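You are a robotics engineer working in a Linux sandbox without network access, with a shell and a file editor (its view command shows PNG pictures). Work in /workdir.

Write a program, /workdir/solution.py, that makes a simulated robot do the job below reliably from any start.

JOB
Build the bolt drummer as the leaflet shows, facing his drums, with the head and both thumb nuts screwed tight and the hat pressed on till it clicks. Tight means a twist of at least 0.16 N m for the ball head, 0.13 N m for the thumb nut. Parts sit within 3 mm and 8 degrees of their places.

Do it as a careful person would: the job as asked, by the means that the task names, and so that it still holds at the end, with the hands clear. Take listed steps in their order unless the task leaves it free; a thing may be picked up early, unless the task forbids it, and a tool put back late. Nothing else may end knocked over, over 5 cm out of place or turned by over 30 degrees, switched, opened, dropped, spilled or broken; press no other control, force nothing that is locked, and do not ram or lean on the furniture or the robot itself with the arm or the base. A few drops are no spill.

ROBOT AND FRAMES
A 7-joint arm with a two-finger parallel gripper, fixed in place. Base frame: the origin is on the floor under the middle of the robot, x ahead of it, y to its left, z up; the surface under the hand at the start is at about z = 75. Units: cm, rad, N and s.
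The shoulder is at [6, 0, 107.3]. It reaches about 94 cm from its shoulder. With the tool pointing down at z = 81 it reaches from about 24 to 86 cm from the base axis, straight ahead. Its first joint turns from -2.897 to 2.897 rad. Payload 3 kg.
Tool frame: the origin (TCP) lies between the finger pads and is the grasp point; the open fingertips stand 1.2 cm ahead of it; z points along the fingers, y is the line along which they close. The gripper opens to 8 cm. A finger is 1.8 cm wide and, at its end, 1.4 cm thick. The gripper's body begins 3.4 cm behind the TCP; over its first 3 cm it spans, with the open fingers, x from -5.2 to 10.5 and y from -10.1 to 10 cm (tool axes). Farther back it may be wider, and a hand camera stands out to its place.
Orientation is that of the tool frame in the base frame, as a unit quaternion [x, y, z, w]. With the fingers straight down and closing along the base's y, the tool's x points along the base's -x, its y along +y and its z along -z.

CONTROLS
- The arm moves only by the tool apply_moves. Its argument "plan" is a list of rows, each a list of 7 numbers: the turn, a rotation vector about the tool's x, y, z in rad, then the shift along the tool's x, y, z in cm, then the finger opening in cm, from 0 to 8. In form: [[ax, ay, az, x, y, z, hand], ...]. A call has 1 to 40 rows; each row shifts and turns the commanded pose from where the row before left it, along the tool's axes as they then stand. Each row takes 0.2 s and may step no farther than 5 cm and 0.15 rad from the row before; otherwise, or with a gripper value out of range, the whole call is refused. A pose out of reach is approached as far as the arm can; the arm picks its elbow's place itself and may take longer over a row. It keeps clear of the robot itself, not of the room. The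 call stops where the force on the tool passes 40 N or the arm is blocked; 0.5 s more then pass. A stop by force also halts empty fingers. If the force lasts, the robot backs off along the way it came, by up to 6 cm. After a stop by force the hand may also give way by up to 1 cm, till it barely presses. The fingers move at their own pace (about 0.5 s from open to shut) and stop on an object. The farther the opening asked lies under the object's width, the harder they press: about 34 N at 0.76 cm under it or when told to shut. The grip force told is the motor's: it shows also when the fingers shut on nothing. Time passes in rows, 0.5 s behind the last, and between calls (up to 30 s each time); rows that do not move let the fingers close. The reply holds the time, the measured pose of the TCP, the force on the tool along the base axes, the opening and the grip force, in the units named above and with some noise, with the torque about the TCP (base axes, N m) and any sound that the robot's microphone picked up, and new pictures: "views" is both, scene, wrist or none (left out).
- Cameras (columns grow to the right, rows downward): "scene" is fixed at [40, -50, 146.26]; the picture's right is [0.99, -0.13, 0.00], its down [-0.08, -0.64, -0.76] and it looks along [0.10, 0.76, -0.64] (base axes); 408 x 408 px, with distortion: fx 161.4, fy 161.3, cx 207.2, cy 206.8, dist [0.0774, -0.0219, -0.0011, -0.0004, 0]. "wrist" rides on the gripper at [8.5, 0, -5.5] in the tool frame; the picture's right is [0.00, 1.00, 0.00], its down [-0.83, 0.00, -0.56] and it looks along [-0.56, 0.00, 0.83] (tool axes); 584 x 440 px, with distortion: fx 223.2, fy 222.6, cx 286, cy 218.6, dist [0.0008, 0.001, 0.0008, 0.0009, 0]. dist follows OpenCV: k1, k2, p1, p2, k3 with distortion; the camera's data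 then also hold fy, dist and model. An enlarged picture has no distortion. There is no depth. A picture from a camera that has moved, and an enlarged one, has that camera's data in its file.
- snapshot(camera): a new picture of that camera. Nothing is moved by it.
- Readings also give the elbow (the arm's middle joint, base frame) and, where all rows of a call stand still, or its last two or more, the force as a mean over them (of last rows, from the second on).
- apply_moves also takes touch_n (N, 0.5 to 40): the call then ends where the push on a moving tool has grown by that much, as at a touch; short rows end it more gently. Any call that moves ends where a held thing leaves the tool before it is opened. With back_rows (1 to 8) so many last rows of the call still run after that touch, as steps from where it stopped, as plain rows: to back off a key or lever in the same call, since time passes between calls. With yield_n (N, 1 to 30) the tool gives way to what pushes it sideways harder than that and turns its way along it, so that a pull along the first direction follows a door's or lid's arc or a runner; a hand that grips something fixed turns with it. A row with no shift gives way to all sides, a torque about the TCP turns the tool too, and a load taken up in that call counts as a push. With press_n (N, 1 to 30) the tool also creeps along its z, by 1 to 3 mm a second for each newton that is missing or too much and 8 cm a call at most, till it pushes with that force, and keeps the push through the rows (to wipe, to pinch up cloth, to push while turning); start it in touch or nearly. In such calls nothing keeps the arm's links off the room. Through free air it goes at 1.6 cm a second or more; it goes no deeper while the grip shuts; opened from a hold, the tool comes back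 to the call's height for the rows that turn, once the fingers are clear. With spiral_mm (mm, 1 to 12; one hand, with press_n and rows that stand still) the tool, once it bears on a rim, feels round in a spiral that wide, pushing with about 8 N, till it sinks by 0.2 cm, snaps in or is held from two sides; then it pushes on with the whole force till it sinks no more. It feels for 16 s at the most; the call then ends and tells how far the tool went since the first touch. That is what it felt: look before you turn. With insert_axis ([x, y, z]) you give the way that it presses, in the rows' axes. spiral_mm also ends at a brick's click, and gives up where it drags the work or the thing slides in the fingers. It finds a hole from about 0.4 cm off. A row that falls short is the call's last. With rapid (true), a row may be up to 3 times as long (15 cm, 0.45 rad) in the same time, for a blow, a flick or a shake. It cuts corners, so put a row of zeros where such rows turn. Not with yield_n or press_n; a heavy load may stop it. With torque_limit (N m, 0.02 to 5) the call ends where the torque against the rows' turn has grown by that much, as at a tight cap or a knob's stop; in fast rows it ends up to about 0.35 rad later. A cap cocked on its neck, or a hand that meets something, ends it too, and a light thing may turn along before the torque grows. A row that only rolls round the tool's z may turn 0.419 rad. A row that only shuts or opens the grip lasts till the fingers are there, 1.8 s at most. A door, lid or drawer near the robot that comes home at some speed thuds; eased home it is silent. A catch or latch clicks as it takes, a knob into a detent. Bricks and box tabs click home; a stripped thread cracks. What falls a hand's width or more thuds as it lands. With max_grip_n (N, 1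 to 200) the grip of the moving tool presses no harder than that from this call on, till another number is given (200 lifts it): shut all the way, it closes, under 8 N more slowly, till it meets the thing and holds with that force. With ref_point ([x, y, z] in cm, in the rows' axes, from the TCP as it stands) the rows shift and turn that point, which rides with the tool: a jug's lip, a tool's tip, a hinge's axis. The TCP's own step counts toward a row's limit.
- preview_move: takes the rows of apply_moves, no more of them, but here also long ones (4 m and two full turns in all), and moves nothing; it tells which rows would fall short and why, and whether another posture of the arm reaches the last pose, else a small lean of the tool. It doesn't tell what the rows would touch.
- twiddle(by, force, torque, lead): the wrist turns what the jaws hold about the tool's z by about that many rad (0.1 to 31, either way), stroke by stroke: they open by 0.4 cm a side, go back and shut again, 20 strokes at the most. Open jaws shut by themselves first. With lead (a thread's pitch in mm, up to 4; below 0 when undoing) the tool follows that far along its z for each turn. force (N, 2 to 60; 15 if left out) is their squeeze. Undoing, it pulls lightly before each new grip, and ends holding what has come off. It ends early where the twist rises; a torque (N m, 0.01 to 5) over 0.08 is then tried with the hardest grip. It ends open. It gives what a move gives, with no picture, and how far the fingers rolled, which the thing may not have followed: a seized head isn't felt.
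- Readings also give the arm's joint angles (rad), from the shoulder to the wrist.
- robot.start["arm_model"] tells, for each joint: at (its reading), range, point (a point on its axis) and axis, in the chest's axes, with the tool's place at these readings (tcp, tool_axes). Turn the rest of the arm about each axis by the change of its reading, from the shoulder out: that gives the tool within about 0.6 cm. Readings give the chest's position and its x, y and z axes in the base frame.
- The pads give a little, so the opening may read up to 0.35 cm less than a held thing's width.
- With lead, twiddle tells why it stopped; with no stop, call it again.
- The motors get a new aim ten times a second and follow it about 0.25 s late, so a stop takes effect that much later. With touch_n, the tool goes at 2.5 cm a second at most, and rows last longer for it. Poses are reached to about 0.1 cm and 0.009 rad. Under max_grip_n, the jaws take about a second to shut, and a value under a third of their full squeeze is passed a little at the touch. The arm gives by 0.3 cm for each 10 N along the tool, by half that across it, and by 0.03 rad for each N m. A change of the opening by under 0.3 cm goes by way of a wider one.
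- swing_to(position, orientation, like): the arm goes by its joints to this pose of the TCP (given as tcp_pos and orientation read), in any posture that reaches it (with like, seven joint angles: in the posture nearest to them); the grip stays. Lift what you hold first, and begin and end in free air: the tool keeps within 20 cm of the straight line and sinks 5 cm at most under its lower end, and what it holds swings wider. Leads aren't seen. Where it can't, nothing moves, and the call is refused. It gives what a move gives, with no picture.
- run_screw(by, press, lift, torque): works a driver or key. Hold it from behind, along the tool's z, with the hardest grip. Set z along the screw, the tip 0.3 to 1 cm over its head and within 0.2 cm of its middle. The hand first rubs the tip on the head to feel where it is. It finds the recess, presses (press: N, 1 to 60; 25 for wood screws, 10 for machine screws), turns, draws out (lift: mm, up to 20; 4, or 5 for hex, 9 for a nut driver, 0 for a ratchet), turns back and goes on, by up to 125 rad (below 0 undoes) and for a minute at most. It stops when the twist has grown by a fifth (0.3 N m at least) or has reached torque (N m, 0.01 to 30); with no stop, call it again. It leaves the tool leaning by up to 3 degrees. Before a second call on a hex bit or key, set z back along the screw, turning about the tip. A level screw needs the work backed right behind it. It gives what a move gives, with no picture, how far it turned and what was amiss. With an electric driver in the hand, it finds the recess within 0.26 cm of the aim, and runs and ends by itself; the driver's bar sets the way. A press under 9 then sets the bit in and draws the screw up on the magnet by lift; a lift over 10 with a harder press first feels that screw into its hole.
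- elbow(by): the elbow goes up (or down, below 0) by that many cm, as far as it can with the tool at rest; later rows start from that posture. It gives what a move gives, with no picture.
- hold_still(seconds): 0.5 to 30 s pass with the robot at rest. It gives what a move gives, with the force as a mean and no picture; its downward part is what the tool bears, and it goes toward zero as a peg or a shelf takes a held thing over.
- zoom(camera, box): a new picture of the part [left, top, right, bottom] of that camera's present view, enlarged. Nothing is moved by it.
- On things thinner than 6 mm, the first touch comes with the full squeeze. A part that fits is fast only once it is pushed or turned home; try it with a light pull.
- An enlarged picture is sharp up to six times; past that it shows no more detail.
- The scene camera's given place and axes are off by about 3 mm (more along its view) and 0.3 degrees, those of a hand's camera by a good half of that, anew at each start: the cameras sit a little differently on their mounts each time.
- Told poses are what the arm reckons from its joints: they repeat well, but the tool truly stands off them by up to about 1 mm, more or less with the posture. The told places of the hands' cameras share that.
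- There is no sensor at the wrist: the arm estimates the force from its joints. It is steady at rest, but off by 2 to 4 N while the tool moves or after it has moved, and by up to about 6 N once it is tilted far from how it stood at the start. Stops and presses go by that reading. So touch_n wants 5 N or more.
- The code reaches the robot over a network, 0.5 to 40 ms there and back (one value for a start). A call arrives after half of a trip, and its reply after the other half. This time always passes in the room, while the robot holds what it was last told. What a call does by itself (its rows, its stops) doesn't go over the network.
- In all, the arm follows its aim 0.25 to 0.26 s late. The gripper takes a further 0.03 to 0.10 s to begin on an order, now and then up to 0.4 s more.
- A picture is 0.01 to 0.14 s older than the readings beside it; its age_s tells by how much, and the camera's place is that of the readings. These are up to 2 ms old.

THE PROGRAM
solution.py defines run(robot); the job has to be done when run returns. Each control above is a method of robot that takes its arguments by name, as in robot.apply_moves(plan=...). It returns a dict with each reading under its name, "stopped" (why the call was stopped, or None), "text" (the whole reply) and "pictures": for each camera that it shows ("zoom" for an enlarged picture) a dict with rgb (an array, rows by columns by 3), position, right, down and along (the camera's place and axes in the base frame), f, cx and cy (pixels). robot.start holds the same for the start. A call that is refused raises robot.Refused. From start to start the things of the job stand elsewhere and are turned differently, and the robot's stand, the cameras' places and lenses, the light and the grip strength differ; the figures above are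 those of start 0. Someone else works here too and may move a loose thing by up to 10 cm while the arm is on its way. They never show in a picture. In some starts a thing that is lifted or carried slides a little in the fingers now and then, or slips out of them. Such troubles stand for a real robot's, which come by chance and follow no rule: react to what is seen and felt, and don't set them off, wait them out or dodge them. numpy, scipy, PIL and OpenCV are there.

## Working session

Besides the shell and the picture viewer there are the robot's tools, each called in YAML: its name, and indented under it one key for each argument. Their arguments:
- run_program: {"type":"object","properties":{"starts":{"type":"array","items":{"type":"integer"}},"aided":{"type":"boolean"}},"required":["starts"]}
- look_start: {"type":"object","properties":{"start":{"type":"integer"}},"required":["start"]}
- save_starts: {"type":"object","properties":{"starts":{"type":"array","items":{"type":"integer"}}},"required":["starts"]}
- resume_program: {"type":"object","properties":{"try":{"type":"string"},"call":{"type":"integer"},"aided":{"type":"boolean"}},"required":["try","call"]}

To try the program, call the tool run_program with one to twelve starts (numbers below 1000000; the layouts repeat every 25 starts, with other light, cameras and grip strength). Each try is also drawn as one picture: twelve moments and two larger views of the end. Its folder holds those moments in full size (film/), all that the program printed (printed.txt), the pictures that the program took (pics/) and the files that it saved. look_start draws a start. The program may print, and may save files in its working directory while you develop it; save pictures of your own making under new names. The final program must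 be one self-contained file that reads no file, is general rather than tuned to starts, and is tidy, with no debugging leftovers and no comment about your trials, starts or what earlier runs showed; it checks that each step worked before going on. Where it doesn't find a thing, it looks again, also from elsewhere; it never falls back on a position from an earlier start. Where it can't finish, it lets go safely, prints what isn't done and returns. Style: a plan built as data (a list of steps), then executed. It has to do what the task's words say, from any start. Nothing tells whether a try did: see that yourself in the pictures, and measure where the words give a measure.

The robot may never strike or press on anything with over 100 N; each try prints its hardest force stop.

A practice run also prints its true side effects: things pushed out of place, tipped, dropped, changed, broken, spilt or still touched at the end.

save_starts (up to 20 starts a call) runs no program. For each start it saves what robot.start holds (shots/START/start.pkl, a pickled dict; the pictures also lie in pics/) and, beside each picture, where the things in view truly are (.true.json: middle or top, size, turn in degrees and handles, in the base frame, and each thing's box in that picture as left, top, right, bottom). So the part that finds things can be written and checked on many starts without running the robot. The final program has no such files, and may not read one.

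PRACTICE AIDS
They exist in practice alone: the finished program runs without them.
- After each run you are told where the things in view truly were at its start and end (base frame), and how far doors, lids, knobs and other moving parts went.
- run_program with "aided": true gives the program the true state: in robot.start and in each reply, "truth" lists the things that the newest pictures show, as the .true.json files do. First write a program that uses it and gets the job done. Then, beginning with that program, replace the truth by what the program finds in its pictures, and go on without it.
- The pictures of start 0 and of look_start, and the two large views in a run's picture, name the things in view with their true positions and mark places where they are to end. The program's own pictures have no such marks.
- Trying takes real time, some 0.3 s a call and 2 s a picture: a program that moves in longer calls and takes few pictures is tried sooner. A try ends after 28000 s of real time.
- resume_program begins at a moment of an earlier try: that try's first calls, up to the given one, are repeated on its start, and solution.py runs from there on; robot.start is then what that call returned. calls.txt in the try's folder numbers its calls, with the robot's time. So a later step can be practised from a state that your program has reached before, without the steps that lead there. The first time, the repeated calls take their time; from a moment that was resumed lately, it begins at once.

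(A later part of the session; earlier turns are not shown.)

```bash
cd /workdir; ls; wc -l src/*.py
```

```text
dev
pics
runs
shots
solution.py
src
start0
    88 src/a_head.py
   213 src/b_shapes.py
   265 src/c_parts.py
   242 src/d_sight.py
   212 src/e_find.py
   118 src/f_reach.py
   169 src/g_arm.py
   152 src/h_bench.py
   232 src/i_plan.py
   427 src/j_build.py
    54 src/k_job.py
  2172 total
20:10 probes (0.09 rad) for thumb nut twist; dev/x_free.py logs free/seated twists; end pinch skews; head handles
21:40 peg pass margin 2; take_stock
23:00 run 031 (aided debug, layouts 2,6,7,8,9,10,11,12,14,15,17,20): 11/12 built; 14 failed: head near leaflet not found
```

```bash
cd /workdir; cat src/j_build.py
```

```text
# ---------------------------------------------------------------- handling the parts

HARDEST = 200  # grip
SIDESTEPS = [(-6.5, 0, -1), (0, 6, -1), (0, -6, -1), (4, 0, -4)]  # to a second place to look from, in the tool's axes
SECOND_LOOKS = [(-4, -5, 8), (4, -5, 8)]  # from a post's tip
NUDGES = [(0, 0), (0.1, 0), (-0.1, 0), (0, 0.1), (0, -0.1)]  # tries at a post, along and across the camera's view


class Hold(NamedTuple):
    """A part in the fingers."""
    name: str
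    pose: np.ndarray  # in the tool's frame
    width: float
    pinch: tuple

    @property
    def kind(self):
        return KIT[self.name]

    @property
    def load(self):
        cloud = self.kind.shape.cloud
        return [Block(carry(self.pose, corners(*zip(cloud.min(0), cloud.max(0)))))]


class Handler:
    """Picks parts up and puts them down."""

    def __init__(self, arm, bench):
        self.arm, self.bench, self.hold, self.shunned, self.last_seen = arm, bench, None, [], None

    def planner(self, name, part=None):
        return Planner(KIT[name], self.bench.room(part), self.arm.shoulder, self.shunned)

    def look_twice(self, near, points):
        """Views of some points from beside a tool pose (from two sides, if that pose hides them), then from the pose."""
        arm, room, load, views = self.arm, self.bench.room(), self.hold.load if self.hold else (), []
        fars = [shift(z=3) @ near @ shift(*step) for step in SIDESTEPS]
        fars = [shift(z=max(room.headroom(far, 8, 1.2), room.rise(far, load, 1.5))) @ far for far in fars]
        *hidden, blind = [room.hides(points.mean(0), arm.camera(tool)) for tool in (*fars, near)]
        order = np.argsort(np.minimum(arm.strain(fars), 9) + (0, 0.8, 0.8, 1.5) + 3 * np.array(hidden))
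        for pose in *(fars[i] for i in order[:1 + blind]), near:
            arm.travel(pose, room, load)
            views.append(arm.look(points))
        return views

    def fetch(self, name, seat):
        """Takes a loose part in a grasp that suits its seat; where there is none, it first lays the part otherwise."""
        for _ in range(4):
            if self.arm.crooked:
                self.arm.straighten()
            part = self.bench.find(name, self.last_seen)
            self.last_seen = part.middle
            move, opening = self.approach(part, seat)
            self.pick(part, move.grasp, opening)
            if move.seat is seat:
                return
            self.park(move.seat)
        raise Setback("it can't be laid so as to suit its seat")

    def plan(self, part, seat):
        return self.planner(part.name, part).plan(part.pose, seat)

    def approach(self, part, seat):
        """Goes over a part and measures it there; tells the move to make with it, and the opening to take it with."""
        arm, move = self.arm, self.plan(part, seat)
        for _ in range(3):
            arm.opening = min(move.grasp.span + 2.5, 8) if move else 8.0
            near = shift(z=5) @ part.pose @ move.grasp.pose if move else self.bench.stations(part.middle, [Z * 8])[0]
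            self.inspect(part, near)
            planner = self.planner(part.name, part)
            for again in (False, True):
                move = self.plan(part, seat) if again else move
                opening = move and planner.opening(part, move.grasp)
                if opening and np.abs(shift(z=5) @ part.pose @ move.grasp.pose - near)[:3, :3].max() < 0.3:
                    return move, opening
            if move is None:
                break
        raise Setback("there is no way to take it")

    def inspect(self, part, near):
        """Measures a loose part anew from close by; where it is not there, it is struck off."""
        bench, shape = self.bench, part.kind.shape
        views = self.look_twice(near, about(carry(part.pose, shape.centre), shape.radius + 1))
        views, covers = [view.reduced(part.middle) for view in views], FITTINGS + bench.bodies(part)
        swept = sweep(shape, [part.pose], views, (1.2 * X, 1.2 * Y), 0.1, covers)
        seen = likelier(*(settled(part.name, pose, views, covers, 0.25) for pose in (part.pose, swept)))
        if seen.support < 0.4:
            seen = likelier(seen, *searched_about(part.middle, views, part.name, covers))
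        for names, share in (([part.name], 1), (sorted(set(bench.unbuilt) - {part.name}), 1 / 3)):
            rivals = judged(guesses_about(part.middle, views, names, share), views, covers, 3)
            seen = likelier(seen, rivals[0]) if rivals else seen
        still_there = fit(seen.kind.shape, seen.pose, views[1:], loose(0.001, 0.05), 0.1, covers).support > 0.2
        if not (still_there and believable(seen, views, covers)):
            bench.strike_off(part)
            raise Setback("it is not where it was seen")
        if seen.name != part.name:
            bench.strike_off(part)
            self.last_seen = bench.enter(seen)
            raise Setback(f"that is a {seen.name}")
        part.pose, part.support, part.proof = seen.pose, seen.support, seen.proof

    def pick(self, part, grasp, opening):
        arm, tool = self.arm, part.pose @ grasp.pose
        arm.opening = opening
        arm.move(shift(z=5) @ tool, shift(z=2.5) @ tool, pace=2.0)
        arm.settle(shift(z=2.5) @ tool)
        arm.feel(tool, 0.3)
        self.shunned.append(tool)
        if length(arm.tool[:3, 3] - tool[:3, 3]) > 0.3:
            raise Setback("the fingers met something on their way down")
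        arm.grip(0, max_grip_n=part.kind.squeeze)
        if arm.shut or not grasp.width - 0.5 < arm.width < grasp.width + 0.35:
            arm.grip(opening)
            raise Setback("the fingers did not close on it")
        self.shunned.pop()
        self.bench.loose.remove(part)
        x, _, z = carry(inverse(arm.tool) @ tool, grasp.pinch) - grasp.pinch
        self.hold = Hold(part.name, shift(x, 0, z) @ inverse(grasp.closed), grasp.width, grasp.pinch)
        arm.rise(1.5, pace=0.5)
        self.check_hold()

    def check_hold(self):
        if self.arm.shut:
            self.hold, self.last_seen = None, self.arm.tool[:3, 3]
            raise Setback("it slipped from the fingers")

    def measure_hold(self, view):
        """Settles how the part lies in the fingers, where it may have slid or swung."""
        tool, shape = self.arm.tool, self.hold.kind.shape
        pose, pinch, across = tool @ self.hold.pose, carry(tool, self.hold.pinch), tool[:3, 1]
        down, level = across * across[2] - Z, np.cross(across, Z)
        swung = [shift(*0.35 * down) @ nudged(pose, pinch, np.append(across * swing, np.zeros(3)))
                 for swing in np.arange(-0.7, 0.71, 0.07)]
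        starts = pose, sweep(shape, swung, [view], [0.45 * down], 0.08), sweep(shape, [pose], [view], [0.6 * level], 0.08)
        freedom = loose((0.02, 0.06, 0.02), (0.1, 0.05, 0.1), tool)
        match = likelier(*(fit(shape, start, [view], freedom, 0.2, pivot=pinch) for start in starts), margin=1.5)
        if match.support > 0.2:
            self.hold = self.hold._replace(pose=inverse(tool) @ match.pose)

    def measure_post(self, views, tip):
        """Moves the arm's origin so that the post or stud with that tip is where the views show it."""
        shape, pose = next((part.body for part in self.bench.built if gap_to(tip, [part.body]) < 0.1), (PLINTH, HERE))
        covers = [body for body in self.bench.bodies() if body[0] is not shape]
        views[-1].covers.append((self.hold.kind.shape, self.arm.tool @ self.hold.pose))
        swept = sweep(shape, [pose], views, (0.6 * X, 0.6 * Y), 0.06, covers)
        match = likelier(*(fit(shape, start, views, loose(0.001, 0.1), 0.15, covers, tip) for start in (pose, swept)))
        if match.support > 0.15:
            self.arm.origin = self.arm.origin @ shift(*(carry(match.pose @ inverse(pose), tip) - tip)[:2])

    def seating(self, seat, near=None):
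        """The tool's pose with the held part on a seat, and how far above that to let go."""
        seat = seat._replace(slack=seat.slack + 0.3)
        _, pose, height = self.planner(self.hold.name).put(self.hold.pose, self.hold.width, seat, near)
        if pose is None:
            raise Setback("it lies in the fingers so that it can't be put there")
        return pose @ inverse(self.hold.pose), height

    def aim(self, seat):
        """Carries the part over a seat and measures both; tells their seating."""
        kind, tool = self.hold.kind, self.seating(seat, self.arm.tool if self.over(seat) else None)[0]
        trunk = carry(seat.pose, kind.trunk)
        tip, over = np.append(trunk.mean(0)[:2], trunk[:, 2].min() + seat.lead), shift(z=seat.lead + seat.slack + 1.6)
        views = self.look_twice(over @ tool, np.vstack([about(tip, 2.2), carry(over @ seat.pose, kind.shape.cloud)]))
        self.check_hold()
        self.measure_hold(views[-1])
        if seat.lead:
            self.measure_post(views, tip)
        return self.seating(seat, tool)

    def over(self, seat):
        return length((self.arm.tool @ self.hold.pose - seat.pose)[:2, 3]) < 1

    def enter(self, seat):
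        """Brings the held part onto the end of its post; tells their seating."""
        arm = self.arm
        for nudge in NUDGES:
            tool, height = self.aim(seat)
            along = unit((arm.camera(tool).eye - tool[:3, 3]) * (1, 1, 0))
            tool = shift(*nudge[0] * along + nudge[1] * np.cross(Z, along)) @ tool
            arm.move(shift(z=seat.lead + 1.6) @ tool, shift(z=seat.lead + 0.4) @ tool, pace=1.0)
            arm.settle(shift(z=seat.lead + 0.4) @ tool)
            arm.feel(shift(z=max(seat.lead - 0.7, height)) @ tool, 0.12)
            self.check_hold()
            if arm.tool[2, 3] - tool[2, 3] < seat.lead - min(0.42, 0.55 * seat.lead):
                return tool, height
            arm.move(shift(z=seat.lead + 1.6) @ tool, pace=1.0)
        raise Setback("it does not go onto its post")

    def let_go(self):
        """Opens the fingers and lifts them a little."""
        self.arm.grip(self.arm.width + LETTING_GO + 0.08)
        self.hold = None
        self.arm.rise(1.5, pace=0.5)

    def park(self, seat):
        """Puts the held part down on the board; one that is to topple there counts as missing."""
        tool, height = self.aim(seat)
        self.arm.move(shift(z=seat.slack + 1.6) @ tool)
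        self.arm.feel(shift(z=height + 0.03) @ tool, 0.15)
        self.check_hold()
        part = Part(self.hold.name, self.arm.tool @ self.hold.pose)
        self.bench.loose += [] if seat.slack else [part]
        self.last_seen = part.middle
        self.let_go()

    def set_down(self):
        """Puts the held part down on a free place of the board, however it lies in the fingers."""
        arm, room, hold = self.arm, self.bench.room(), self.hold
        spots = self.planner(hold.name).free_spots()
        cloud = carry(placed(arm.tool, np.zeros(3)) @ hold.pose, hold.kind.shape.cloud)
        tool = placed(arm.tool, -np.append(cloud.mean(0)[:2], cloud[:, 2].min() + 0.2))
        tools = [shift(*spot) @ turn(Z * yaw) @ tool for spot in spots for yaw in np.arange(-3, 3, 0.5)]
        heights = np.array([room.headroom(tool, hold.width + LETTING_GO) for tool in tools])
        best = np.argmin(np.minimum(arm.strain(tools), 9) + 3 * heights)
        arm.travel(shift(z=heights[best] + 2) @ tools[best], room, hold.load)
        arm.feel(shift(z=heights[best]) @ tools[best], 0.2)
        self.last_seen = arm.tool[:3, 3]
        self.let_go()

    def recover(self):
        """Leaves the hand empty and clear of everything."""
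        for _ in range(3):
            with suppress(Setback):
                if self.hold:
                    self.check_hold()
                    self.set_down()
                return self.arm.rise(max(self.bench.room().headroom(self.arm.tool, self.arm.width, 2.0), 3.0))
            with suppress(Setback):
                self.arm.straighten()


# ---------------------------------------------------------------- building

class Thread(NamedTuple):
    pitch: float
    entry: float  # how far above its seat the part takes
    grip: float  # how far above its seat the fingers turn it
    spare: float  # turns beyond its seat that quick strokes may go
    stroke: float  # the length of the strokes that tighten it
    strokes: int  # how many of them are made in one go
    twist: float  # what the wrist is to feel at their end


class Step(NamedTuple):
    action: str  # a method of Builder
    name: str  # of the part
    seat: Seat
    thread: Thread = None


class Builder(Handler):
    """Carries out steps."""

    def __init__(self, arm, bench):
        super().__init__(arm, bench)
        self.part = None  # the step's part, once it is on its post

    def do(self, step):
        self.part, self.shunned, self.last_seen = None, [], None
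        for _ in range(7):
            try:
                return getattr(self, step.action)(step)
            except Setback as setback:
                print(f"{step.name}: {setback}")
                self.recover()
        raise Failure(f"the {step.name} could not be put on")

    def put_on(self, name, seat):
        """Fetches a part and lets it down its post, unless that is done."""
        if not self.part:
            self.fetch(name, seat)
            tool, height = self.enter(seat)
            self.arm.feel(shift(z=height + 0.03) @ tool, 0.3)
            self.leave(Part(name, tool @ self.hold.pose))

    def leave(self, part):
        self.part = part
        self.bench.built.append(part)
        self.let_go()

    def take_back(self, trouble, seen=True):
        """Counts the step's part as loose again, or as missing."""
        self.bench.built.remove(self.part)
        self.bench.loose += [self.part] * seen
        self.part, self.last_seen = None, self.part.middle
        raise Setback(trouble)

    def gauge(self, seat):
        """Measures the step's part on its post, from elsewhere if need be; tells how far it is above a seat."""
        arm, part, shape = self.arm, self.part, self.part.kind.shape
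        arm.rise(max(seat.pose[2, 3] + seat.lead + part.kind.height + 2.5 - arm.tool[2, 3], 1.0))
        points = np.vstack([about(carry(shift(z=z) @ seat.pose, shape.centre), shape.radius) for z in (0, seat.lead)])
        covers = FITTINGS + self.bench.bodies(part)
        rest = shift(*carry(seat.pose, Z * part.kind.height / 2) - part.middle) @ part.pose
        yaws = np.arange(-0.5, 0.51, 0.1) if part.kind.sides else [0]
        guesses = [shift(z=seat.lead / 2) @ rest @ turn(Z * yaw) for yaw in yaws]
        freedom = loose((0.02, 0.02, 0.08), (0.03, 0.03, 0.15))
        for station in None, *self.bench.stations(seat.pose[:3, 3] + seat.lead * Z, SECOND_LOOKS):
            if station is not None:
                self.bench.visit(station)
            view = arm.look(points).reduced(seat.pose[:3, 3])
            swept = sweep(shape, guesses, [view], [Z * (seat.lead / 2 + 0.3)], 0.06, covers)
            match = likelier(*(fit(shape, pose, [view], freedom, 0.15, covers, pose[:3, 3]) for pose in (rest, swept)))
            if match.support > 0.22:
                part.pose = match.pose
                return part.middle[2] - carry(rest, Z * part.kind.height / 2)[2]
        self.take_back("it is not on its post", seen=False)

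    def slide_on(self, step):
        self.put_on(step.name, step.seat)
        if abs(self.gauge(step.seat)) > 0.3:
            self.take_back("it does not lie on its seat")
        if self.part.kind.sides == 1 and length(turn_between(step.seat.pose, self.part.pose)) > deg(4.5):
            self.take_back("it has turned on its way down")

    def press_on(self, step):
        arm = self.arm
        if not self.part:
            self.fetch(step.name, step.seat)
            arm.clicked = False
            tool, _ = self.enter(step.seat)
            self.press(shift(z=-0.8) @ tool)
            self.leave(Part(step.name, tool @ self.hold.pose))
        self.gauge(step.seat)
        if not arm.clicked:
            top = self.bench.stations(carry(step.seat.pose, Z * self.part.kind.height), [Z * 1.2])[0]
            arm.opening = 0.0
            arm.travel(shift(z=1.5) @ top, self.bench.room())
            self.press(shift(z=-0.8) @ top)
            arm.rise(2.0)
        if not arm.clicked:
            raise Setback("it has not clicked")

    def press(self, limit):
        """Goes down in small steps till something clicks or bears hard, or down to a limit."""
        arm = self.arm
        free = arm.reading["ft_force"][2]
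        for _ in range(int((arm.tool[2, 3] - limit[2, 3]) / 0.1)):
            if arm.clicked or arm.reading["ft_force"][2] - free > 20:
                return
            arm.run_rows(arm.rows(arm.tool, shift(z=-0.1) @ arm.tool, 1.0))

    def screw_on(self, step):
        seat, thread = step.seat, step.thread
        self.put_on(step.name, Seat(shift(z=thread.entry) @ seat.pose, seat.lead - thread.entry))
        height = self.gauge(seat)
        wrench = Wrench(self.arm, self.bench.room(self.part), self.part, seat.pose[2, 3] + thread.grip)
        wrench.take_up(self.bench.room())
        wrench.run_down(2 * np.pi * ((thread.entry if height > 0.3 else max(height, 0)) / thread.pitch + thread.spare))
        tight = wrench.tighten(thread)
        self.arm.rise(1.5, pace=0.5)
        if not tight:
            raise Setback("it is not yet tight")
        if self.gauge(seat) > 0.25:
            raise Setback("it binds above its seat")


class Wrench:
    """The upright hand turning a part on its post, stroke by stroke, within the angle that is free for it."""

    def __init__(self, arm, room, part, z):
        self.arm, width = arm, part.kind.pinches[0].width
        self.shut, self.opened = max(width - 1.0, 0), width + 0.6
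        out = part.pose[:3, 3] - arm.shoulder
        tools = [downward(np.arctan2(out[1], out[0]) - roll, (*part.pose[:2, 3], z)) for roll in np.arange(-3.2, 1.7, 0.05)]
        free = np.isfinite(arm.strain(tools)) & [room.headroom(tool, self.opened, 0.15) <= 0 for tool in tools]
        runs = [list(run) for is_free, run in groupby(range(len(tools)), free.__getitem__) if is_free]
        run = max(runs, key=len, default=[])
        if len(run) < 8:
            raise Failure(f"there is no room to turn the {part.name}")
        spare = max((len(run) - 60) // 2, 0)
        self.start, self.angle = tools[run[spare]], 0.05 * (len(run) - 1 - 2 * spare)

    def take_up(self, room):
        self.arm.opening = self.opened
        self.arm.travel(shift(z=3) @ self.start, room)
        self.arm.settle(shift(z=3) @ self.start)
        self.arm.grip(self.opened, max_grip_n=HARDEST)
        self.arm.feel(self.start, 0.3)
        self.arm.settle(self.start)

    def roll(self, by, opening, pace=0.4):
        count = int(np.ceil(abs(by) / pace))
        return [[0, 0, by / count, 0, 0, 0, opening]] * count

    def forth(self, by):
        """Grips, bears down a little, and turns."""
        return [[0] * 6 + [self.shut], [0] * 5 + [0.06, self.shut], *self.roll(by, self.shut)]

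    def release(self):
        return [[0] * 6 + [self.opened]] * 2

    def back(self, by):
        return [[0] * 5 + [-0.06, self.opened], *self.roll(-by, self.opened), [0] * 6 + [self.opened]]

    def run(self, rows):
        if not self.arm.run_rows(rows):
            self.arm.grip(self.opened)
            raise Setback(self.arm.reading["stopped"])

    def run_down(self, angle):
        count = max(int(np.ceil(angle / self.angle)), 0)
        for _ in range(count):
            self.run(self.forth(angle / count) + [[0] * 6 + [self.shut]] + self.release() + self.back(angle / count))

    def twist(self, stroke):
        """Makes a stroke; tells the twist that the wrist is rid of when the fingers open."""
        self.run([[0] * 6 + [self.shut], *self.roll(stroke, self.shut, 0.1)])
        held = self.arm.reading["ft_torque"][2]
        self.run(self.release())
        return held - self.arm.reading["ft_torque"][2]

    def tighten(self, thread):
        """Turns on till the part has twice held against its twist; tells whether it came to that."""
        twists, turned = [], 0.0
        for _ in range(thread.strokes):
            if turned + thread.stroke > self.angle:
                self.run(self.roll(-turned, self.opened))
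                turned = 0.0
            twists.append(self.twist(thread.stroke))
            turned += thread.stroke
            if sum(felt >= thread.twist for felt in twists) >= 2:
                return True
        return False
```

```bash
cd /workdir; cat src/a_head.py src/g_arm.py src/h_bench.py src/k_job.py
```

```text
"""Builds the bolt drummer. Lengths are in cm, angles in rad, poses are 4 x 4 matrices."""
from collections import Counter
from contextlib import suppress
from dataclasses import dataclass
from functools import cache, cached_property
from itertools import cycle, groupby, product
from typing import NamedTuple

import cv2
import numpy as np
from scipy.optimize import linear_sum_assignment
from scipy.spatial import ConvexHull, KDTree
from scipy.spatial.transform import Rotation

X, Y, Z = np.eye(3)
deg = np.radians


# ---------------------------------------------------------------- poses

def shift(x=0.0, y=0.0, z=0.0):
    pose = np.eye(4)
    pose[:3, 3] = x, y, z
    return pose


def turn(vector):
    """The pose that turns by a rotation vector."""
    pose = np.eye(4)
    pose[:3, :3] = cv2.Rodrigues(np.asarray(vector, float))[0]
    return pose


def frame(x, y, z, origin):
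    pose = np.eye(4)
    pose[:3] = np.stack([x, y, z, origin], 1)
    return pose


def inverse(pose):
    return frame(*pose[:3, :3], -pose[:3, 3] @ pose[:3, :3])


def carry(pose, points):
    return np.asarray(points, float) @ pose[:3, :3].T + pose[:3, 3]


def placed(pose, origin):
    """The same orientation at another place."""
    return frame(*pose[:3, :3].T, origin)


def turn_between(a, b):
    """The rotation vector from pose a to pose b, in a's axes."""
    return Rotation.from_matrix(a[:3, :3].T @ b[:3, :3]).as_rotvec()


def length(v):
    return np.sqrt(np.sum(np.square(v), axis=-1))


def unit(v):
    return v / np.maximum(length(v), 1e-9)[..., None]


def angle(a, b):
    return float(np.arccos(np.clip(unit(a) @ unit(b), -1, 1)))


def wrap(a):
    return (a + np.pi) % (2 * np.pi) - np.pi


def aligning(a, b):
    """The shortest turn that takes direction a to direction b."""
    axis = np.cross(a, b)
    if length(axis) < 1e-6:
        axis = np.cross(a, X if abs(a[0]) < 0.9 else Y)
    return turn(unit(axis) * angle(a, b))


def downward(heading, origin, lean=0.0):
    """The tool pointing down, its camera looking toward heading; lean lifts the fingers that way."""
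    return shift(*origin) @ turn(Z * heading) @ turn(Y * (np.pi - lean))


def corners(x, y, z):
    return np.array([(a, b, c) for a in x for b in y for c in z], float)


# ---------------------------------------------------------------- the arm

class Setback(Exception):
    """Something did not go as planned; the step can be taken up anew."""


class Failure(Exception):
    """The job can't go on."""


class Arm:
    """Moves the tool and takes pictures, reckoning in the frame of origin."""

    def __init__(self, robot):
        self.robot, self.reading = robot, dict(robot.start)
        self.origin, self.correction, self.opening, self.clicked = np.eye(4), np.eye(4), 8.0, False
        self.lens = robot.snapshot(camera="wrist")["pictures"]["wrist"]
        self.mount = inverse(self.tool) @ told_pose(self.lens)

    def call(self, control, **arguments):
        try:
            reply = getattr(self.robot, control)(**arguments)
        except self.robot.Refused as refusal:
            raise Setback(str(refusal)) from refusal
        self.reading.update(reply)
        self.clicked |= any(line.startswith("heard") and ("snap" in line or "click" in line)
                            for line in reply["text"].splitlines())
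        return reply

    @property
    def tool(self):
        axes = Rotation.from_quat(self.reading["orientation"]).as_matrix().T
        return inverse(self.origin) @ frame(*axes, self.reading["tcp_pos"])

    @property
    def shoulder(self):
        return carry(inverse(self.origin), np.add(self.reading["chest position"], SHOULDER))

    @property
    def width(self):
        return self.reading["grip_width"]

    @property
    def shut(self):
        """Whether the fingers have closed on nothing."""
        return self.width < 0.06

    @property
    def fingers(self):
        return fingers(round(self.width, 1)), self.tool

    def strain(self, tools):
        return Posture(np.asarray(tools), self.shoulder).strain

    def rows(self, start, end, pace):
        """A straight way from one pose to another."""
        way, rotation = end[:3, 3] - start[:3, 3], turn_between(start, end)
        count = int(max(1, np.ceil(length(way) / pace), np.ceil(length(rotation) / 0.14)))
        return [[*rotation / count, *way @ (start @ turn(rotation * i / count))[:3, :3] / count, self.opening]
                for i in range(count)]

    def rest(self, count=1):
        return [[0.0] * 6 + [self.opening]] * int(count)

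    def run_rows(self, rows, **options):
        """Tells whether all rows ran without a stop."""
        for first in range(0, len(rows), 40):
            if self.call("apply_moves", plan=np.array(rows[first:first + 40]).tolist(), **options)["stopped"]:
                return False
        return True

    def move(self, *poses, pace=4.5):
        """Goes through some poses in free air."""
        poses, rows = [self.tool, *poses], []
        for a, b in zip(poses, poses[1:]):
            upright = length((b - a)[:2, 3]) < 0.3 < abs(b[2, 3] - a[2, 3])
            rows += self.rest(upright and bool(rows)) + self.rows(a, b, pace) + self.rest(upright)
        if not self.run_rows(rows + self.rest(not upright)):
            raise Setback(self.reading["stopped"])

    def settle(self, pose):
        """Takes up the small rest of the way to a pose."""
        for _ in range(4):
            if length(self.tool[:3, 3] - pose[:3, 3]) < 0.05 and length(turn_between(self.tool, pose)) < 0.008:
                return
            self.move(pose)
        if length(self.tool[:3, 3] - pose[:3, 3]) > 0.2 or length(turn_between(self.tool, pose)) > 0.03:
            raise Setback("the arm falls short of its aim")

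    def feel(self, pose, pace):
        """Goes slowly to a pose, and tells whether it got there without meeting anything."""
        for _ in range(6):
            before = self.tool[:3, 3]
            if self.run_rows(self.rows(self.tool, pose, pace), touch_n=7):
                return True
            if length(self.tool[:3, 3] - before) < 0.15 or self.shut:
                break
        return False

    def rise(self, height, pace=2.0):
        self.move(shift(z=height) @ self.tool, pace=pace)

    def travel(self, goal, room, load=()):
        """Goes to a pose over the things in the room; load are blocks that ride on the tool."""
        poses = way_between(self.tool, goal, self.shoulder)
        ends, opening = (poses[0][2, 3], goal[2, 3]), max(self.opening, self.width)
        poses = [shift(z=min(ends) - pose[2, 3]) @ pose for pose in poses]
        needed = min(ends) + np.array([max(room.headroom(pose, opening, 1.2), room.rise(pose, load, 1.5)) for pose in poses])
        needed[[0, -1]] = np.maximum(needed[[0, -1]], ends)
        spacing = length((poses[1] - poses[0])[:2, 3]) + 8 * length(turn_between(poses[0], poses[1]))
        apart = np.abs(np.subtract.outer(*[np.arange(len(poses))] * 2))
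        heights = (needed - 0.5 * spacing * np.maximum(apart - 1, 0)).max(1)
        poses = [shift(z=height - pose[2, 3]) @ pose for pose, height in zip(poses, heights)]
        self.move(*poses, pace=3.0 if load else 4.8)
        if length(self.tool[:3, 3] - poses[-1][:3, 3]) > 1.0 or length(turn_between(self.tool, goal)) > 0.08:
            raise Setback("the arm falls short of its aim")
        if heights[-1] > goal[2, 3] + 0.1:
            self.move(goal, pace=3.0)

    @property
    def crooked(self):
        """Whether the elbow has strayed from over the way to the wrist."""
        way = Posture(self.tool, self.shoulder).wrist - self.shoulder
        aside = unit(np.cross(Z, way)) @ (carry(inverse(self.origin), self.reading["elbow"]) - self.shoulder)
        return abs(aside) > 8 or abs(self.reading["joint angles"][2]) > 1.3

    def straighten(self):
        """Goes to a place high over the desk's near side, in a posture with the elbow up."""
        self.rise(max(103 - self.tool[2, 3], 0), pace=4.0)
        out = unit(-self.shoulder * (1, 1, 0))
        home = downward(np.arctan2(out[1], out[0]), (*(self.shoulder + 48 * out)[:2], 104))
        self.move(*way_between(self.tool, home, self.shoulder))
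        home = self.origin @ home
        self.call("swing_to", position=home[:3, 3].tolist(),
                  orientation=Rotation.from_matrix(home[:3, :3]).as_quat().tolist(),
                  like=[float(np.arctan2(-home[1, 0], -home[0, 0])), 0, 0, 2.3, 0, 0.9, 0])

    def grip(self, opening, **options):
        self.opening = float(np.clip(opening, 0, 8))
        self.run_rows(self.rest(2), **options)

    def camera(self, tool):
        return View(self.lens, tool @ self.mount @ self.correction)

    def look(self, points):
        """A picture by the wrist camera, enlarged so as to hold these points."""
        camera = self.camera(self.tool)
        pixels, whole = camera.project(points), camera.size / 2
        low, high = np.clip(pixels.min(0), 0, 2 * whole), np.clip(pixels.max(0), 0, 2 * whole)
        half = np.clip(((high - low) / 2 / whole).max(), 1 / 6, 1) * whole
        middle = np.clip((low + high) / 2, half, 2 * whole - half)
        reply = self.robot.zoom(camera="wrist", box=[*map(float, middle - half), *map(float, middle + half)])
        return self.view(reply["pictures"]["zoom"], [self.fingers])

    def view(self, picture, covers=()):
        return View(picture, inverse(self.origin) @ told_pose(picture) @ self.correction, covers)

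    def calibrate(self):
        """Finds how the wrist camera truly sits from where it sees the open fingers; tells whether it did."""
        tool, pads = self.tool, pad_edges(self.width)
        views = [self.look(carry(tool, [(0.3, side * (self.width / 2 + 0.5), -0.2)])) for side in (-1, 1)]
        views, camera = [self.view(view.picture) for view in views], views[0].pose
        seen = sweep(pads, [tool], views, camera[:3, :3].T * [[0.6], [0.6], [0.9]], 0.08)
        match = fit(pads, seen, views, loose(0.001, 0.25, camera), 0.1, pivot=camera[:3, 3])
        if match.support > 0.5:
            self.correction = self.correction @ inverse(camera) @ tool @ inverse(match.pose) @ camera
        return match.support > 0.5


# ---------------------------------------------------------------- keeping track of the parts

AHEAD = deg(90)
WHOLE_DESK, WIDER_DESK = ((-47, 35), (FRONT, 21.5)), ((-60, 45), (FRONT, 23))
STATIONS = [((-10, -2.5, 101.5), (10, -2.5, 101.5)),  # pairs of places to look at a patch from
            ((7, -9, 98), (-7, 3, 98)),
            ((-9, -9, 97), (6, 4, 99))]


def about(point, radius):
    return point + corners((-radius, radius), (-radius, radius), (-0.6 * radius, 0.6 * radius))


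def levelled(pose):
    """The level frame that puts the plinth where this pose of the board does."""
    yaw = turn(Z * np.arctan2(pose[1, 0], pose[0, 0]))
    return shift(*carry(pose, PLINTH.centre) - carry(yaw, PLINTH.centre)) @ yaw


def camera_turn(views, places):
    """How the camera is turned on its mount, from the places where views from several sides put one point."""
    slopes = np.array([view.pose[:3, :3] @ np.cross(np.eye(3), carry(inverse(view.pose), place)).T
                       for view, place in zip(views, places)])
    slopes, errors = (slopes - slopes.mean(0)).reshape(-1, 3), (np.mean(places, 0) - places).ravel()
    return turn(np.linalg.solve(slopes.T @ slopes + 100 * np.eye(3), slopes.T @ errors))


class Bench:
    """What lies loose, what is built, and the looking that finds it out."""

    def __init__(self, arm, names):
        self.arm, self.names, self.loose, self.built, self.mistaken = arm, names, [], [], []
        self.viewpoints = cycle(STATIONS)

    def bodies(self, without=None):
        return [part.body for part in self.loose + self.built if part is not without]

    def room(self, without=None):
        return Room(self.bodies(without))

    @property
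    def unbuilt(self):
        return Counter(self.names) - Counter(part.name for part in self.built)

    @property
    def missing(self):
        return list((self.unbuilt - Counter(part.name for part in self.loose)).elements())

    def strike_off(self, part):
        self.loose.remove(part)
        self.mistaken.append(part)

    def enter(self, part):
        """Lists a part as loose; where that is one too many, the least likely other goes, and its place is told."""
        others = sorted((other for other in self.loose if other.name == part.name), key=lambda other: other.worth)
        self.loose.append(part)
        if len(others) >= self.unbuilt[part.name]:
            self.strike_off(others[0])
            return others[0].middle

    def find_board(self):
        """Puts the arm's origin on the board, and calibrates the camera."""
        arm = self.arm
        scene = arm.robot.start["pictures"]["scene"]
        views = [View(picture, told_pose(picture)) for picture in (scene, arm.lens)]
        for azimuth in (0, 0.9, -0.9, None):
            if (board := board_in(views)) is not None:
                break
            if azimuth is None:
                raise Failure("the board is not to be seen")
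            arm.move(*way_between(arm.tool, turn(Z * azimuth) @ downward(0, (50, 0, 115)), arm.shoulder))
            views.append(arm.look(about(arm.tool[:3, 3], 100)))
        arm.origin = board
        arm.straighten()
        if not any(self.measure_board(np.array([0, -5, rise])) for rise in (0, -3, 3)):
            raise Failure("the board can't be measured")

    def measure_board(self, middle):
        """Looks at the board from four places to settle its pose and the camera's; tells whether that held up."""
        arm, whole, close = self.arm, [], []
        for station in self.stations(middle, [(-12, -7, 101), (12, -7, 101), (12, 7, 98), (-12, 7, 98)]):
            self.visit(station)
            whole += [arm.look(BASE.cloud)] if len(whole) < 2 else []
            close.append(arm.look(about(PLINTH.centre, 9)))
        if (board := board_in(whole)) is None:
            return False
        board = fit(BASE, board, whole, loose((0.002, 0.002, 0.03), (0.6, 0.6, 0.2)), 1.2).pose
        places = [carry(fit(PLINTH, board, [view], loose(0.004, 0.3), 0.5).pose, PLINTH.centre) for view in close]
        arm.correction = arm.correction @ camera_turn(close, places)
        if not arm.calibrate():
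            return False
        views = [arm.view(view.picture) for view in whole + close]
        match = fit(BASE, board, views, loose((0.002, 0.002, 0.02), 0.4), 0.8)
        arm.origin = arm.origin @ levelled(match.pose)
        return match.support > 0.3

    def stations(self, middle, offsets):
        """Tool poses at these offsets from a place, drawn toward the arm till it takes them with ease."""
        poses = np.array([downward(AHEAD, middle + offset) for offset in offsets])
        away = (middle - self.arm.shoulder) * (1, 1, 0)
        ways = [shift(*unit(away) * np.sign(50 - length(away)) * way) @ poses for way in range(40)]
        return min(ways, key=lambda way: max(self.arm.strain(way).max(), 0.3))

    def visit(self, station):
        """Takes the hand to a place to look from, or as near to it as the arm gets."""
        for again in (False, True):
            if again or self.arm.crooked:
                self.arm.straighten()
            with suppress(Setback):
                return self.arm.travel(station, self.room())

    def take_stock(self):
        """Looks over the desk for all parts; once more, from elsewhere, where some were not seen."""
        for _ in range(2):
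            if self.missing:
                self.survey(*WHOLE_DESK)

    def find(self, name, last_seen=None):
        """A loose part of that name; it is looked for near where it was last seen, then everywhere."""
        if last_seen is not None and name in self.missing:
            self.survey(*(np.clip(middle + np.array([-13, 13]), *span) for middle, span in zip(last_seen, WIDER_DESK)))
        for patch in (WHOLE_DESK, WHOLE_DESK, WIDER_DESK, None):
            if parts := [part for part in self.loose if part.name == name]:
                return min(parts, key=lambda part: -part.worth if last_seen is None else length(part.middle - last_seen))
            if patch:
                self.survey(*patch)
        raise Failure(f"the {name} is nowhere to be seen")

    def survey(self, x, y):
        """Looks over a patch of the desk, tile by tile, for the parts that are missing or in doubt."""
        xs, ys = (np.linspace(*span, 1 + int(np.ceil((span[1] - span[0]) / size))) for span, size in ((x, 21), (y, 15)))
        tiles = [(a, b) for row, b in enumerate(zip(ys, ys[1:])) for a in list(zip(xs, xs[1:]))[::(-1) ** row]]
        candidates = [part for part in self.loose if not part.certain
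                      and x[0] < part.middle[0] < x[1] and y[0] < part.middle[1] < y[1]]
        known = [part.body for part in self.loose + self.built if part not in candidates]
        wanted, doubted, sure = self.missing, list(candidates), []
        names = wanted + [part.name for part in doubted]
        offsets, self.arm.opening = next(self.viewpoints), 8.0
        for a, b in tiles:
            views = []
            for station in self.stations(np.array([np.mean(a), np.mean(b), 0]), offsets):
                self.visit(station)
                views.append(self.arm.look(corners((a[0] - 2.5, a[1] + 2.5), (b[0] - 2.5, b[1] + 2.5), (DESK + 2,))))
            found = recognise(views, a, b, sorted(set(names)), known + [part.body for part in sure])
            candidates += [part for part in found if not any(part.name == other.name and not part.certain
                           and length(part.middle - other.middle) < 0.5 for other in self.mistaken)]
            sure = [part for part in picked_out(candidates, names) if part.certain]
            if not Counter(wanted) - Counter(part.name for part in sure):
                break
        self.loose = [part for part in self.loose if part not in doubted] + picked_out(candidates, names)


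# ---------------------------------------------------------------- the job

def on(support, z, name, yaw=0.0, action="slide_on", thread=None):
    """The step that puts a part over a post or pin (x, y, top) down to height z."""
    x, y, top = support
    return Step(action, name, Seat(shift(x, y, z) @ turn(Z * yaw), top - z - KIT[name].mouth), thread)


CENTRE_POST, LEFT_POST, RIGHT_POST = (0, 8.8, 86.6), (-8.21, 6.6, 83.46), (8.21, 6.6, 84.49)
LEFT_PIN, RIGHT_PIN, CROWN = (-4.2, 3, 80.2), (4.2, 3, 80.2), (0, 8.8, 88.25)
HEAD_THREAD = Thread(pitch=0.125, entry=0.5, grip=1.75, spare=0.6, stroke=0.29, strokes=16, twist=0.17)
NUT_THREAD = Thread(pitch=0.1, entry=0.66, grip=1.42, spare=1.0, stroke=0.09, strokes=30, twist=0.135)

PLAN = [  # in the leaflet's order
    on(LEFT_PIN, PLATE, "brass sleeve"),
    on(RIGHT_PIN, PLATE, "brass sleeve"),
    on(CENTRE_POST, PLATE, "long nut"),
    Step("slide_on", "ball bearing", Seat(shift(0, 1.3, 78.73) @ turn(X * deg(90)), 0.7)),
    on(CENTRE_POST, 79.6, "wide washer"),
    on(RIGHT_PIN, 79.1, "six-sided drum"),
    on(LEFT_PIN, 79.1, "copper drum"),
    on(CENTRE_POST, 79.85, "leg nut", yaw=deg(1)),  # tightening the head turns both nuts back a little
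    on(RIGHT_POST, PLATE, "tall sleeve"),
    on(LEFT_POST, PLATE, "steel sleeve"),
    on(CENTRE_POST, 81.05, "coil spring"),
    on(LEFT_POST, 80.9, "small cymbal"),
    on(CENTRE_POST, 84.08, "arm nut", yaw=deg(2)),
    on(RIGHT_POST, 82.9, "large cymbal"),
    on(LEFT_POST, 81.35, "felt washer"),
    on(CENTRE_POST, 85.2, "ball head", action="screw_on", thread=HEAD_THREAD),
    on(LEFT_POST, 81.83, "small cymbal"),
    on(CROWN, 87.72, "hat", action="press_on"),
    on(LEFT_POST, 82.27, "thumb nut", action="screw_on", thread=NUT_THREAD),
    on(RIGHT_POST, 83.37, "thumb nut", action="screw_on", thread=NUT_THREAD),
]


def run(robot):
    arm, steps = Arm(robot), list(PLAN)
    builder = Builder(arm, Bench(arm, [step.name for step in steps]))
    try:
        builder.bench.find_board()
        builder.bench.take_stock()
        while steps:
            builder.do(steps[0])
            steps.pop(0)
        print("The drummer is built.")
    except (Failure, Setback) as reason:
        print(f"Stopped: {reason}. Not done: {', '.join(step.name for step in steps)}.")
    builder.recover()
    with suppress(Setback):
        arm.straighten()
```

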